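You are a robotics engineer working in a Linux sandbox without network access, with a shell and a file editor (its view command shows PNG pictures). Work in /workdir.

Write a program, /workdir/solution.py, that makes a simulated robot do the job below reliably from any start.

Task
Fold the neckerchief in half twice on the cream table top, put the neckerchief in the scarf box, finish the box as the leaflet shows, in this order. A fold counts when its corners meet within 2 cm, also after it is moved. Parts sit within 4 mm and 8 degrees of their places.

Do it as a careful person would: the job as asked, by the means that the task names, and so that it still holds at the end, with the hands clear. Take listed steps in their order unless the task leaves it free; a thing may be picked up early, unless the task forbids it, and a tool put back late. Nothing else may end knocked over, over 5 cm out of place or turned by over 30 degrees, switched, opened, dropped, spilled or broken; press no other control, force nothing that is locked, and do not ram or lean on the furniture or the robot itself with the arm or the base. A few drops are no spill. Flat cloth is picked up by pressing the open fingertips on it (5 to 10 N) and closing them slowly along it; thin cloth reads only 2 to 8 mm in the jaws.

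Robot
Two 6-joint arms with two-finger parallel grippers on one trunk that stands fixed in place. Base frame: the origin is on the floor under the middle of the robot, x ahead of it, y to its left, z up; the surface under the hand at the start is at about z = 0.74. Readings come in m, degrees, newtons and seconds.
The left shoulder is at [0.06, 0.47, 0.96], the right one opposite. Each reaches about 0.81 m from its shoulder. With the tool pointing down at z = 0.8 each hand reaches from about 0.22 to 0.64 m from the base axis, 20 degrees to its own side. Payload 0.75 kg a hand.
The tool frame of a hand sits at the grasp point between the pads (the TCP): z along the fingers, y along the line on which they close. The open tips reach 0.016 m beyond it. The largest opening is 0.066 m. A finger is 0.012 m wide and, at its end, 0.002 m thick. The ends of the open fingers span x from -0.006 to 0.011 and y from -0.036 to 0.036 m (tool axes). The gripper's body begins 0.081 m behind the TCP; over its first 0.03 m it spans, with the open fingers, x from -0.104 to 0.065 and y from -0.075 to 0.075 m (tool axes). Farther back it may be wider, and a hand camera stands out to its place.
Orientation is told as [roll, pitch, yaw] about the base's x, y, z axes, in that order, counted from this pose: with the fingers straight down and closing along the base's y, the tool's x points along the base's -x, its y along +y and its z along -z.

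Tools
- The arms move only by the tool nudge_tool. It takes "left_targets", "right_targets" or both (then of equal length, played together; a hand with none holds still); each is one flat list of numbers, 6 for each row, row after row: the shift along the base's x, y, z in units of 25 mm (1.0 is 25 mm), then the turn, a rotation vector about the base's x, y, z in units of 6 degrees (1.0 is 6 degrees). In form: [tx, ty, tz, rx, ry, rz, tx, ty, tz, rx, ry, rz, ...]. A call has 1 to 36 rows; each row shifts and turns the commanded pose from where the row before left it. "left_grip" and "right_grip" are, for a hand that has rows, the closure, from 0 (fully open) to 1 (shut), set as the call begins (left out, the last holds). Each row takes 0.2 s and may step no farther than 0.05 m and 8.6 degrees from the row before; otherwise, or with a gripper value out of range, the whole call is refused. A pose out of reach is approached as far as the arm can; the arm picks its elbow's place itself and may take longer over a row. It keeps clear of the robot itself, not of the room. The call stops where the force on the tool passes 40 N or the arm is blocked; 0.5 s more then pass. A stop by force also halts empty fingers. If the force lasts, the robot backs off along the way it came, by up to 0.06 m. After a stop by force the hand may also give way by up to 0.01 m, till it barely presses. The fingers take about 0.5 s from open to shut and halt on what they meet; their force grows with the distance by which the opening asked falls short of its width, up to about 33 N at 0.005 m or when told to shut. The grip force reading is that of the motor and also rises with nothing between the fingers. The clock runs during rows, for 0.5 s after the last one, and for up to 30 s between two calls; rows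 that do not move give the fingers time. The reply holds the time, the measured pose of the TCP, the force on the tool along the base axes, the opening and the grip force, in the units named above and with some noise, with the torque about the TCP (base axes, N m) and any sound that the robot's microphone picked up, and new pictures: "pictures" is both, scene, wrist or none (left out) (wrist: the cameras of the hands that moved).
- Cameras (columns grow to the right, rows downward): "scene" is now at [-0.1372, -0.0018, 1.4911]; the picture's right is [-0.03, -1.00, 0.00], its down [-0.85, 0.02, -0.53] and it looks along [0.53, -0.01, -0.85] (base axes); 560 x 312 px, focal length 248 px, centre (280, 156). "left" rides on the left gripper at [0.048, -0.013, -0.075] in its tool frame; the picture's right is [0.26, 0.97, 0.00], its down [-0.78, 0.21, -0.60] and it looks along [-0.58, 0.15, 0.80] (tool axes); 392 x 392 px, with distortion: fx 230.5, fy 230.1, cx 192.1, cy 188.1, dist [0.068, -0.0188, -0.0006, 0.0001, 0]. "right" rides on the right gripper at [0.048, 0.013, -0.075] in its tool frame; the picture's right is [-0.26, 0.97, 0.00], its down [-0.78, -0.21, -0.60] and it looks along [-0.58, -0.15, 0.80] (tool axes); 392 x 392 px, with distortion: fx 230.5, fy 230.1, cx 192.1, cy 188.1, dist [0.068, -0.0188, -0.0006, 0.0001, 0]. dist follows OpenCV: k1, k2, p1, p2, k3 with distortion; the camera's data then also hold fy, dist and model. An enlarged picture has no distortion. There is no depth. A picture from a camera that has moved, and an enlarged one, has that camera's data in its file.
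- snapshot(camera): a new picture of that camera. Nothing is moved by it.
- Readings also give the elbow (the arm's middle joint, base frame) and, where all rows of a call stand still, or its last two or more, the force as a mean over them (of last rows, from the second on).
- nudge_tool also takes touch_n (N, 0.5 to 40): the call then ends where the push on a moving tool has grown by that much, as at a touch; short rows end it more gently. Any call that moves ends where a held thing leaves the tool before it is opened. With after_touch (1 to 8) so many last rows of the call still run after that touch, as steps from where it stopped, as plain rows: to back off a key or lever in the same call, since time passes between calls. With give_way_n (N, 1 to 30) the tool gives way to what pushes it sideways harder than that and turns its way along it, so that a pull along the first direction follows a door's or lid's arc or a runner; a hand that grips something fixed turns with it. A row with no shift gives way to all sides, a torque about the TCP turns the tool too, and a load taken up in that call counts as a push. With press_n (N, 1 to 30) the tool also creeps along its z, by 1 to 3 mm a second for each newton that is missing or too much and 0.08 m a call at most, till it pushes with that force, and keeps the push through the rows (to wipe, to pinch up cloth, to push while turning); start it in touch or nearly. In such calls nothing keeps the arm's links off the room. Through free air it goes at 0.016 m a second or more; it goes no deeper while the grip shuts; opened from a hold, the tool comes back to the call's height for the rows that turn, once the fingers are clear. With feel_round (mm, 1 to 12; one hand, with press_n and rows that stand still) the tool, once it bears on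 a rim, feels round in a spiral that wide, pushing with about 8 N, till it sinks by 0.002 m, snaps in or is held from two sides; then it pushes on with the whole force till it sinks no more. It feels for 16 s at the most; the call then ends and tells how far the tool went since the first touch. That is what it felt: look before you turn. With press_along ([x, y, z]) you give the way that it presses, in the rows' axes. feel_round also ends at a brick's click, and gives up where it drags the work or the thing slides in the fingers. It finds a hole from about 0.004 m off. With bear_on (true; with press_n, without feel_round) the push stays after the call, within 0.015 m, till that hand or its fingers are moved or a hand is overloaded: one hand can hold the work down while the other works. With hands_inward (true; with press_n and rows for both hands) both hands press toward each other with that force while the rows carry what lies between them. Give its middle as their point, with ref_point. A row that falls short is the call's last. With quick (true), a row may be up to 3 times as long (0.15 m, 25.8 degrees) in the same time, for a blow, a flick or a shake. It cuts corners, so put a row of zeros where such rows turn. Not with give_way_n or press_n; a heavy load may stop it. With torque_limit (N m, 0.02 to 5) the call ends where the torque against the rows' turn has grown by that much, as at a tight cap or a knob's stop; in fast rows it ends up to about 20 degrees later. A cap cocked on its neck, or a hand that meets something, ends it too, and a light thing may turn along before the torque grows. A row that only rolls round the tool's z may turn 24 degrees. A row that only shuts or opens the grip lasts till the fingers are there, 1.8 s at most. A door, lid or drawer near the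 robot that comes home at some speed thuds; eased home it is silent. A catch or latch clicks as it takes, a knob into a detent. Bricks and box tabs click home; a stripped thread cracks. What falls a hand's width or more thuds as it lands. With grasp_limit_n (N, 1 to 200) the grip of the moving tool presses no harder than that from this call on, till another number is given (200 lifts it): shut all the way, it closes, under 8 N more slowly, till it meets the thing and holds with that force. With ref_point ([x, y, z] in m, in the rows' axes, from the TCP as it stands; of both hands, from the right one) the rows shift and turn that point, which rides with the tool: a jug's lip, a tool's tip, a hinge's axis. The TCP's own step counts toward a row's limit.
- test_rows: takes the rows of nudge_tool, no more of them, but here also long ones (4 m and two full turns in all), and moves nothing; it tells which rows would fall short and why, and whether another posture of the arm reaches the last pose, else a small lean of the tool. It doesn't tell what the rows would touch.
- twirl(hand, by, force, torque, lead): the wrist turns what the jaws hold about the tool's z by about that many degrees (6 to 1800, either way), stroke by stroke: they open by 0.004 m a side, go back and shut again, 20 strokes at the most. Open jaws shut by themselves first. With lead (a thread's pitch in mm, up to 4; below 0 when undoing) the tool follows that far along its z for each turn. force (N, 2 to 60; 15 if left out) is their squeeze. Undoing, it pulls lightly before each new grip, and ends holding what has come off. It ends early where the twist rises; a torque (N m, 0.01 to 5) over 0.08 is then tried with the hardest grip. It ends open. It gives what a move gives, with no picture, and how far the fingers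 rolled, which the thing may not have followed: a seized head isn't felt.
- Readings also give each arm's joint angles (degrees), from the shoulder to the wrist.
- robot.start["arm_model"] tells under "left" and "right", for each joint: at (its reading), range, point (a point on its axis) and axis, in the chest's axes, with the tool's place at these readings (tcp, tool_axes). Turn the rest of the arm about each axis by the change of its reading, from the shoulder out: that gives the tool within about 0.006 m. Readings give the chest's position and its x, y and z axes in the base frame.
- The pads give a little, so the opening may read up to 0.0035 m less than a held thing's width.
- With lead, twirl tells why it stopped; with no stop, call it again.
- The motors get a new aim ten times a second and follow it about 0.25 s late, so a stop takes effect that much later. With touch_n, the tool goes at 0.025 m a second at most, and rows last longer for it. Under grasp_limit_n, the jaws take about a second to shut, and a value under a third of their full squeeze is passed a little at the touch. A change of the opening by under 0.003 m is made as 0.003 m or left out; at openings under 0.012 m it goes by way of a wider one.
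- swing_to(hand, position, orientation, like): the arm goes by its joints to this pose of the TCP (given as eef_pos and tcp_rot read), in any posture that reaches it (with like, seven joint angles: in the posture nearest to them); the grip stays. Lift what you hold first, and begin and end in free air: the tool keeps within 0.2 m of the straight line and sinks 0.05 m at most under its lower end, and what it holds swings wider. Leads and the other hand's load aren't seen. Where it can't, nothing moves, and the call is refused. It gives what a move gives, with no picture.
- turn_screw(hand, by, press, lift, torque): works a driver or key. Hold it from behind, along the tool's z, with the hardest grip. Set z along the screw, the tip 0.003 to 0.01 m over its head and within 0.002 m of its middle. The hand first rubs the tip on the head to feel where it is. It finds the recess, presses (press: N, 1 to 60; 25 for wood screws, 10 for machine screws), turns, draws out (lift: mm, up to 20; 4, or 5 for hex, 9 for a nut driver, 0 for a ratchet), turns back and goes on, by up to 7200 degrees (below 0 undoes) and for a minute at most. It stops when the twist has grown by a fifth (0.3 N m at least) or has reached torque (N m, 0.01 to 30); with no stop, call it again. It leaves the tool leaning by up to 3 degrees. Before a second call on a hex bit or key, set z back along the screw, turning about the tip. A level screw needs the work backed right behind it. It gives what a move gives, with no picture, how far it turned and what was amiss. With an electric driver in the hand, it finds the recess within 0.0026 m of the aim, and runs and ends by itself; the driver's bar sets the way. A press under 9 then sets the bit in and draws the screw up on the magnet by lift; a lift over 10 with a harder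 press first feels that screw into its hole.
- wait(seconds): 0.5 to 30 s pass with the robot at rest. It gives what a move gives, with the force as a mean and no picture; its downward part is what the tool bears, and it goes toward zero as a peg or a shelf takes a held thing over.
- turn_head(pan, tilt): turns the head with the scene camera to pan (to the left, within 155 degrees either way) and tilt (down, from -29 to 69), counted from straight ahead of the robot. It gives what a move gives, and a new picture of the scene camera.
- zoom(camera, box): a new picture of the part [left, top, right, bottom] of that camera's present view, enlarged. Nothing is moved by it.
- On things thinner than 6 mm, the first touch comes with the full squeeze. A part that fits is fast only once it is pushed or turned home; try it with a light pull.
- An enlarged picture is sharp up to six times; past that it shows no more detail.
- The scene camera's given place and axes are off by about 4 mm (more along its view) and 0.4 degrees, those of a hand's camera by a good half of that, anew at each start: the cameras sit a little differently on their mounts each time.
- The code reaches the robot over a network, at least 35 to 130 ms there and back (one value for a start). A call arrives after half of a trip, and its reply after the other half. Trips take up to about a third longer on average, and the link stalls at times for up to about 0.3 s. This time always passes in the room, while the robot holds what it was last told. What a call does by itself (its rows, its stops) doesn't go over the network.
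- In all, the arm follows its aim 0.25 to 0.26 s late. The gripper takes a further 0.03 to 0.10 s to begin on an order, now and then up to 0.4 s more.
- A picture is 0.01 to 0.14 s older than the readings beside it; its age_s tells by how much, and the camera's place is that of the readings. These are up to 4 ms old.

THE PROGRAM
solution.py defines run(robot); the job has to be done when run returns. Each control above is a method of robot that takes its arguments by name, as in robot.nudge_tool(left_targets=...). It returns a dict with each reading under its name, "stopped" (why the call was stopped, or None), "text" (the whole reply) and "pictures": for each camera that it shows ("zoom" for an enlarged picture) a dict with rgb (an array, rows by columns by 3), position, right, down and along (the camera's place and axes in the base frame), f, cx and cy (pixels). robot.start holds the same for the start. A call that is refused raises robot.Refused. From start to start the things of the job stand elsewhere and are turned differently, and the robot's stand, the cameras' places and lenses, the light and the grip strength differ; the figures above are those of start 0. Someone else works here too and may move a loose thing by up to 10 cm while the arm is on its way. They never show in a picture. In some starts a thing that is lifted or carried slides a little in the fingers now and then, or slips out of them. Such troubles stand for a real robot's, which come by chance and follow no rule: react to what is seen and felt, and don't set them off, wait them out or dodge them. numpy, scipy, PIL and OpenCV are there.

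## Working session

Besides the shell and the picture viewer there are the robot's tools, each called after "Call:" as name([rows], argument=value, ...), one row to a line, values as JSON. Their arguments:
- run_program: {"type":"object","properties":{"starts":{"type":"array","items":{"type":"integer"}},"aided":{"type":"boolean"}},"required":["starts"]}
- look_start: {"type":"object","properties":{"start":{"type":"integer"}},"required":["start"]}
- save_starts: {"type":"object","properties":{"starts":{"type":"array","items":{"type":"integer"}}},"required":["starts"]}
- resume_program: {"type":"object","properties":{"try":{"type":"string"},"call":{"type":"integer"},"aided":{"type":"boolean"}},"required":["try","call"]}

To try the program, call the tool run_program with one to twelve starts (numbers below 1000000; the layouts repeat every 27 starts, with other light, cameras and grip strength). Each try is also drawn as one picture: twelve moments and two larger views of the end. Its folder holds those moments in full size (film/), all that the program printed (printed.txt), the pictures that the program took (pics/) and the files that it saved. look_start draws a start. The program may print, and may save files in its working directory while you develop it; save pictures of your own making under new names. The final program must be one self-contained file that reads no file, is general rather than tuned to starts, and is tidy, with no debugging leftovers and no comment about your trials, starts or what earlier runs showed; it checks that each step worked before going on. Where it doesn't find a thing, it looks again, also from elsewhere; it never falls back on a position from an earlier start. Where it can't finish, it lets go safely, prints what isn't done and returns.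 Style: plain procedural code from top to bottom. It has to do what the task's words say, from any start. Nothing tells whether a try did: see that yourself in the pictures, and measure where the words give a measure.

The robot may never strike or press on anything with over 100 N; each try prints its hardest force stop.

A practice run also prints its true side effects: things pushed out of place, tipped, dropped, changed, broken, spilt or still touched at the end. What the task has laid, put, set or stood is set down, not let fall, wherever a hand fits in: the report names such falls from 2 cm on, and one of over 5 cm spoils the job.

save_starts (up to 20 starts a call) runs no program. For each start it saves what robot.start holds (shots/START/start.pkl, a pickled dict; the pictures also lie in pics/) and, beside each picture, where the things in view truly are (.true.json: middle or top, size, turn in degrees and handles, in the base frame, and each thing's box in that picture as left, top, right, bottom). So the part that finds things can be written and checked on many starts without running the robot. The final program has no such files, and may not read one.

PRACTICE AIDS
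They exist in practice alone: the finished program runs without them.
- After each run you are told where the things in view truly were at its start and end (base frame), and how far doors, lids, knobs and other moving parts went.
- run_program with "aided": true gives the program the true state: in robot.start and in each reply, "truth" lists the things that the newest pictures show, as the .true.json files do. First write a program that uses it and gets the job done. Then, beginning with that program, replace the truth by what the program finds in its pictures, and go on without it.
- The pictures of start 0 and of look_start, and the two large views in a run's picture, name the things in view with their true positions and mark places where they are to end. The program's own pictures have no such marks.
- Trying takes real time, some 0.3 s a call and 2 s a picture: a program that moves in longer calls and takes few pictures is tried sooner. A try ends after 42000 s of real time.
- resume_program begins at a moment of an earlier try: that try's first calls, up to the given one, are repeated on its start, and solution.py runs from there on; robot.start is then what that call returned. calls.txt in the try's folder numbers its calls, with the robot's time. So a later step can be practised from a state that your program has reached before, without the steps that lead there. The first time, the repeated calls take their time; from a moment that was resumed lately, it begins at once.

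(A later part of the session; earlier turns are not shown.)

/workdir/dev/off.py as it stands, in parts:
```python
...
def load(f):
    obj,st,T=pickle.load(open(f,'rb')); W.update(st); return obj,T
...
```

```bash
cd /workdir; cat dev/off.py dev/mock.py; ls runs | tail -30
```

```text
"""offline helper: from off import *"""
import glob,pickle,json,sys
for _p in sorted(glob.glob('/workdir/dev/p[1-7]*.py')): exec(compile(open(_p).read(),_p,'exec'))
np.set_printoptions(precision=3,suppress=True,linewidth=200)
def note(*a): print(*a)
def mark(*a): pass
def dump(*a): pass
def loadpic(base):
    p=json.load(open(base+'.json')); p['rgb']=cv2.imread(base+'.png')[...,::-1].copy()
    for k in('position','right','down','along'): p[k]=np.array(p[k])
    return p
def start(s):
    d=pickle.load(open(f'/workdir/shots/{s}/start.pkl','rb'))
    W.update(reply=d,table=.74,scene={'mount':np.eye(4)}); load_arms(d)
    v=view_of(d['pictures']['scene'],'scene'); learn_tint(v); W['overview']=v
    T={t['name']:t for t in json.load(open(f'/workdir/shots/{s}/pics/000_scene.true.json'))['things'] if 'centre' in t}
    return v,T
def load(f):
    obj,st,T=pickle.load(open(f,'rb')); W.update(st); return obj,T
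def montage(path,ims,cols,sc=1):
    ims=[cv2.resize(np.ascontiguousarray(i),None,fx=sc,fy=sc,interpolation=cv2.INTER_AREA if sc<1 else cv2.INTER_CUBIC) if sc!=1 else i for i in ims]
    ims=[np.dstack([i]*3) if i.ndim==2 else i for i in ims]
    H=max(i.shape[0] for i in ims); Wd=max(i.shape[1] for i in ims)
    ims=[cv2.copyMakeBorder(np.ascontiguousarray(i),0,H-i.shape[0]+2,0,Wd-i.shape[1]+2,0) for i in ims]
    while len(ims)%cols: ims.append(ims[0]*0)
    cv2.imwrite(path,np.vstack([np.hstack(ims[i:i+cols]) for i in range(0,len(ims),cols)])[...,::-1])
def draw_corners(v,plan,corners,T=None,sc=1.0):
    lo=plan['low']; hi=lo+np.array(plan['ink'].shape)*plan['cell']; c=.0015/sc
    im=plan_of(v,lo,hi,.002,c)[0][::-1,::-1].copy()
    def px(p): q=(np.asarray(p)[:2]-lo)/c; return (int(im.shape[1]-1-q[1]),int(im.shape[0]-1-q[0]))
    for sh,m in corners:
        for k in (1,2): cv2.line(im,px(sh[0]),px(sh[0]+.07*sh[k]),(0,255,0) if m<.5 else (0,160,255),1)
        cv2.putText(im,'%.2f'%m,px(sh[0]),0,.45,(0,0,0),1)
    if T and 'neckerchief' in T:
        for p in T['neckerchief']['own_corners']: cv2.circle(im,px(p),3,(0,255,255),1)
    return im
def draw_nodes(v,plan,sheets,T=None,sc=1.0):
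    im=draw_corners(v,plan,[],T,sc); lo=plan['low']; c=.0015/sc
    def px(p): q=(np.asarray(p)[:2]-lo)/c; return (int(im.shape[1]-1-q[1]),int(im.shape[0]-1-q[0]))
    for n,sh in sheets.items():
        p=on_sheet(sh,NODES[list(n)])
        for k in (1,2): cv2.line(im,px(p-.012*sh[k]),px(p+.012*sh[k]),(0,255,0),1)
    return im
def margins(grips,path,show=True):
    worst={}
    for h in HANDS:
        poses=[bar_poses(grips,*p)[h] for p in path]; q=solve_arm(h,poses[0],None,-30); out=[]
        for A,B in zip(poses,poses[1:]):
            Q=[]
            for t in np.linspace(0,1,7)[1:]:
                q=None if q is None else solve_arm(h,between(A,B,t),q,-60)
                if q is not None: Q.append(np.degrees(q))
            if q is None: out.append((-99,'X')); continue
            Q=np.array(Q); c=clearance(gripper_points(B,0),np.array([PLATE]))
            m=[Q[:,2].min()-20,Q[:,4].min()-8,126-Q[:,4].max(),175-abs(Q[:,5]).max(),175-abs(Q[:,3]).max(),c*1000,70-Q[:,1].max()]
            out.append((round(min(m)),'espRfPh'[int(np.argmin(m))]))
        if show: print(h,' '.join('%d%s'%o for o in out))
        worst[h]=min(out)
    return worst
"""dry run: python3 dev/mock.py mark.pkl  (runs solution.py on an ideal kinematic robot; pictures are stale)"""
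import sys,os,pickle,glob; import numpy as np
os.makedirs('/workdir/tmp/mock',exist_ok=True); f=os.path.abspath(sys.argv[1]); os.chdir('/workdir/tmp/mock')
G={}; exec(compile(open('/workdir/solution.py').read(),'solution.py','exec'),G); W=G['W']
s,n=pickle.load(open(f,'rb')); R=G['Rotation']
def pic(v):
    T=v['given']; return dict(rgb=v['rgb'],position=T[:3,3],right=T[:3,0],down=T[:3,1],along=T[:3,2],f=v['f'][0],cx=v['centre'][0],cy=v['centre'][1])
P=pic(s['overview'])
class Mock:
    class Refused(Exception): pass
    def __init__(m): m.start=dict(s['reply'],pictures={}); m.r=m.start
    def out(m,**p): m.r=dict(m.r,stopped=None,text='',truth=None,pictures=p); return m.r
    def snapshot(m,camera): return m.out(**{camera:P})
    def zoom(m,camera,box): return m.out(zoom=P)
    def wait(m,seconds): return m.out()
    def nudge_tool(m,**k):
        r=m.r=dict(m.r)
        for h in G['HANDS']:
            if h+'_targets' not in k: continue
            rows=np.reshape(k[h+'_targets'],(-1,6)); lim=3 if k.get('quick') else 1
            assert len(rows)<=36 and np.linalg.norm(rows[:,:3],axis=1).max()<=2*lim and np.linalg.norm(rows[:,3:],axis=1).max()<=1.433*lim,('refused',np.abs(rows).max(0))
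            q=G['read_joints'](h,r); T=G['chain'](h,q)[0]; T[:3,3]=T[:3,3]; d=np.array(r[h+'_eef_pos'])-T[:3,3]; qs=[q]
            for row in rows:
                T=G['frame'](T[:3,3]+row[:3]*.025,G['turn'](np.radians(6*row[3:]))@T[:3,:3])
                for j in (0,):
                    q2=G['solve_arm'](h,W[h]['base']@T,q,-5)
                if q2 is None: print('MOCK short row',h,T[:3,3]); break
                q=q2; qs.append(q)
            jump=np.degrees(np.abs(np.diff(qs,axis=0))).max(0) if len(qs)>1 else 0
            if np.max(jump)>25 or len(sys.argv)>2 and np.max(jump)>1: print('MOCK',G['CALLS'][0],h,'rows',len(rows),'q',np.degrees(q).round(),'step',np.round(jump))
            T=G['chain'](h,q)[0]; a=list(r[h+'_joint angles'])
            for i,j in enumerate(G['JOINTS']): a[j]=float(np.degrees(q[i]))
            r[h+'_joint angles']=a; r[h+'_eef_pos']=T[:3,3]+d*0; r[h+'_tcp_rot']=R.from_matrix(T[:3,:3]@G['FINGERS_DOWN']).as_euler('xyz',degrees=True)
            if h+'_grip' in k: r[h+'_grip_width']=max(.066*(1-k[h+'_grip']),.0032)
        return m.out(**({'left':P,'right':P} if k.get('pictures') else {}))
G['MOCK']=True; G['run'](Mock()); L=open('log.txt').read()
print(L[L.index('EXC'):][-600:] if 'EXC' in L else 'ok')
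065_start19
066_start19
067_start19
068_start19
069_start19
070_start19
071_start19
072_start19
073_start19
074_start19
075_start19
076_start19
077_start19
078_start19
079_start19
080_start19
081_start19
082_start19
083_start19
084_start19
085_start19
086_start19
087_start19
088_start19
089_start19
090_start19
091_start19
092_start19
093_start19
094_start19
```

View /workdir/start0/pics/000_scene.png

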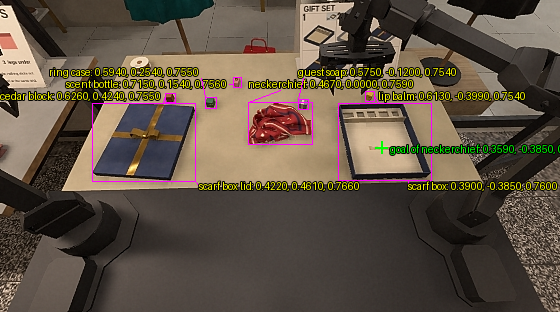

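```bash
cd /workdir && for d in runs/045_start* runs/046_start*; do echo $d; grep -E "pass1|EXC|!!|MARK" $d/log.txt | cut -c1-220 | tail -6; done; python3 - <<'E'
import json
t=json.load(open('/workdir/shots/0/pics/000_scene.true.json'))
for x in t['things']:
    if 'neck' in x['name']: print(x)
print({k:v for k,v in t.items() if k!='things'})
E
ls runs/094_start19; cat runs/094_start19/log.txt | cut -c1-200; cat tmp/many.py
```

```text
runs/045_start0
122 #74 MARK clear 74
145 #87 !! nudge_tool None ['left hand out of reach, approached as far as the arm can: row 21 (row 21: the arm is stretched; short by 0.012 m and 2.0 degrees)']
178 #101 MARK PC 101
215 #119 MARK hang1 119
229 #125 pass1 [ 0.351  0.193  0.741  0.599  0.167  0.742  0.595 -0.186  0.742  0.299 -0.179  0.744] 0.79
229 #126 MARK pass1 126
runs/045_start12
33 #20 MARK cal 20
194 #109 EXC ^^^^^^^^^^^^^^^^^^^^^^^^^^^^^^^^^^^^^
runs/045_start16
174 #98 !! nudge_tool None ['left hand out of reach, approached as far as the arm can: row 10 (row 10: the arm is stretched; short by 0.01 m and 1.0 degrees)']
219 #113 MARK PC 113
253 #131 !! nudge_tool None ['left hand out of reach, approached as far as the arm can: row 18 (row 18: joint 5 at its end (1 is at the shoulder); short by 0.008 m and 0.0 degrees)']
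257 #131 MARK hang1 131
272 #137 pass1 [ 0.311  0.142  0.741  0.651  0.111  0.741  0.655 -0.198  0.741  0.306 -0.244  0.744] 0.78
272 #138 MARK pass1 138
runs/045_start23
33 #20 MARK cal 20
77 #50 MARK clear 50
99 #62 !! nudge_tool None ['left hand out of reach, approached as far as the arm can: row 21 (row 21: the arm is stretched; short by 0.006 m and 1.0 degrees)']
130 #70 EXC Traceback (most recent call last):
runs/045_start4
34 #20 MARK cal 20
167 #99 MARK clear 99
224 #126 MARK PC 126
224 #127 !! nudge_tool None ['right hand out of reach, approached as far as the arm can: row 16 (row 16: joint 5 at its end (1 is at the shoulder); short by 0.01 m and 0.0 degrees)']
274 #150 !! nudge_tool None ['left hand out of reach, approached as far as the arm can: row 10 (row 10: the arm is stretched; short by 0.01 m and 1.0 degrees)']
331 #172 !! nudge_tool None ['left hand out of reach, approached as far as the arm can: row 14 (row 14: joint 5 at its end (1 is at the shoulder); short by 0.01 m and 1.0 degrees)']
runs/045_start9
33 #20 MARK cal 20
495 #256 EXC Traceback (most recent call last):
runs/046_start12
195 #114 MARK clear 114
252 #138 MARK PC 138
297 #155 MARK hang1 155
297 #156 !! nudge_tool stopped in row 6 (right hand): the held thing left the tool; the commanded pose is now the measured one []
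310 #162 pass1 [0.285 0.198 0.741 0.296 0.15  0.767 0.325 0.048 0.741 0.285 0.121 0.578] 0.15
310 #163 MARK pass1 163
runs/046_start19
31 #20 MARK cal 20
155 #94 MARK clear 94
214 #118 MARK PC 118
263 #138 MARK hang1 138
277 #144 pass1 [ 0.321  0.229  0.741  0.699  0.161  0.741  0.639 -0.201  0.741  0.255 -0.151  0.741] 0.97
277 #145 MARK pass1 145
runs/046_start23
78 #50 MARK clear 50
137 #74 MARK PC 74
186 #94 MARK hang1 94
186 #95 !! nudge_tool stopped in row 4 (left hand): the held thing left the tool; the commanded pose is now the measured one []
204 #101 pass1 [ 0.219 -0.208  0.741  0.173 -0.052  0.71   0.263 -0.176  0.774  0.218 -0.098  0.759] 0.15
204 #102 MARK pass1 102
runs/046_start4
34 #20 MARK cal 20
162 #95 MARK clear 95
215 #114 MARK PC 114
259 #132 MARK hang1 132
274 #138 pass1 [ 0.3    0.274  0.741  0.599  0.252  0.742  0.676 -0.067  0.771  0.303 -0.122  0.741] 0.81
274 #139 MARK pass1 139
runs/046_start5
33 #20 MARK cal 20
162 #95 MARK clear 95
219 #118 MARK PC 118
269 #137 MARK hang1 137
285 #143 pass1 [ 0.358  0.123  0.752  0.57   0.045  0.743  0.612 -0.263  0.741  0.316 -0.176  0.741] 0.66
285 #144 MARK pass1 144
runs/046_start9
33 #20 MARK cal 20
182 #99 MARK clear 99
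236 #119 MARK PC 119
284 #139 MARK hang1 139
298 #145 pass1 [ 0.325  0.221  0.748  0.621  0.18   0.742  0.61  -0.19   0.741  0.327 -0.141  0.743] 0.81
298 #146 MARK pass1 146
{'name': 'neckerchief', 'centre': [0.467, 0.0, 0.759], 'corners': [[0.568, -0.068, 0.753], [0.525, 0.06, 0.778], [0.391, 0.089, 0.741], [0.423, -0.14, 0.753]], 'top_z': 0.805, 'own_corners': [[0.483, 0.082, 0.741], [0.401, -0.006, 0.741], [0.448, -0.144, 0.741], [0.556, -0.004, 0.741]], 'lies_open': 0.22, 'box': [248, 102, 312, 144]}
{'time_s': 0.0}
253_x.pkl
calls.txt
film
film.png
log.txt
mark_boxed.pkl
pics
printed.txt
solution.py
399 #222 resumed 222 ['stopped', 'text', 'time_s', 'left_eef_pos', 'left_tcp_rot', 'left_ft_force']
409 #228 left off [ 0.563 -0.007  0.744  0.562 -0.011  0.745  0.562 -0.016  0.741  0.564 -0.012  0.741] 0.26
409 #228 left off MEET [(4, 1, 0), (4, 3, 2)] max 10
412 #230 drawn [ 0.552 -0.1    0.744  0.552 -0.104  0.745  0.554 -0.108  0.741  0.554 -0.104  0.741] 0.24
412 #230 drawn MEET [(4, 1, 0), (4, 3, 1)] max 9
414 #233 drawn [ 0.554 -0.197  0.744  0.555 -0.201  0.746  0.557 -0.205  0.741  0.557 -0.201  0.741] 0.23
414 #233 drawn MEET [(4, 3, 2), (5, 1, 0)] max 9
417 #236 drawn [ 0.557 -0.288  0.765  0.557 -0.289  0.77   0.559 -0.297  0.759  0.558 -0.297  0.761] 0.24
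417 #236 drawn MEET [(2, 3, 2), (5, 1, 0)] max 14
419 #239 drawn [ 0.537 -0.377  0.758  0.536 -0.38   0.759  0.538 -0.379  0.756  0.537 -0.381  0.756] 0.24
419 #239 drawn MEET [(2, 3, 2), (3, 1, 0)] max 4
421 #242 drawn [ 0.48  -0.46   0.764  0.48  -0.46   0.766  0.48  -0.462  0.761  0.48  -0.463  0.762] 0.23
421 #242 drawn MEET [(1, 3, 2), (2, 1, 0)] max 5
423 #245 drawn [ 0.44  -0.507  0.748  0.44  -0.508  0.75   0.44  -0.509  0.745  0.439 -0.51   0.745] 0.24
423 #245 drawn MEET [(1, 3, 2), (2, 1, 0)] max 5
426 #248 ok True
430 #251 boxed [ 0.441 -0.507  0.748  0.441 -0.507  0.75   0.44  -0.509  0.745  0.439 -0.51   0.745] 0.25
430 #251 boxed MEET [(1, 3, 2), (2, 1, 0)] max 6
430 #252  [ 0.441 -0.507  0.748  0.441 -0.507  0.75   0.44  -0.509  0.745  0.439 -0.51   0.745] 0.25
430 #252 UV boxed [ 1.  1. -0. -1.] [-1. -1.  1.  2.]
430 #253 MARK boxed 253
import sys,re; sys.path.insert(0,'/workdir/dev')
from off import *
n=int(sys.argv[1]); pat=sys.argv[2]; ims=[]
for d in sorted(glob.glob('/workdir/runs/*'))[-n:]:
    print('==',d.split('/')[-1])
    L=open(d+'/log.txt').read()
    for l in L.split('\n'):
        if re.search(pat+'|!!|PICK|no dir',l) and not ('!!' in l and (bang:=globals().get('bang',0)+1)>4): print(re.sub(r'array|np.float64|np.int64','',re.sub(' +',' ',l))[:230])
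    if 'EXC' in L: print(L[L.index('EXC'):][-500:])
    for f in sorted(glob.glob(d+'/*_x.pkl'))[-1:]:
        for v in load(f)[0]:
            im=v['rgb'].copy(); im=cv2.resize(im,(312,312),interpolation=cv2.INTER_AREA) if im.shape[0]==392 else im
            cv2.putText(im,d.split('/')[-1],(3,16),0,.5,(255,255,0),1); ims.append(im)
if ims: montage('/workdir/tmp/a.png',ims,int(sys.argv[3]) if len(sys.argv)>3 else 3,float(sys.argv[4]) if len(sys.argv)>4 else .8)
```

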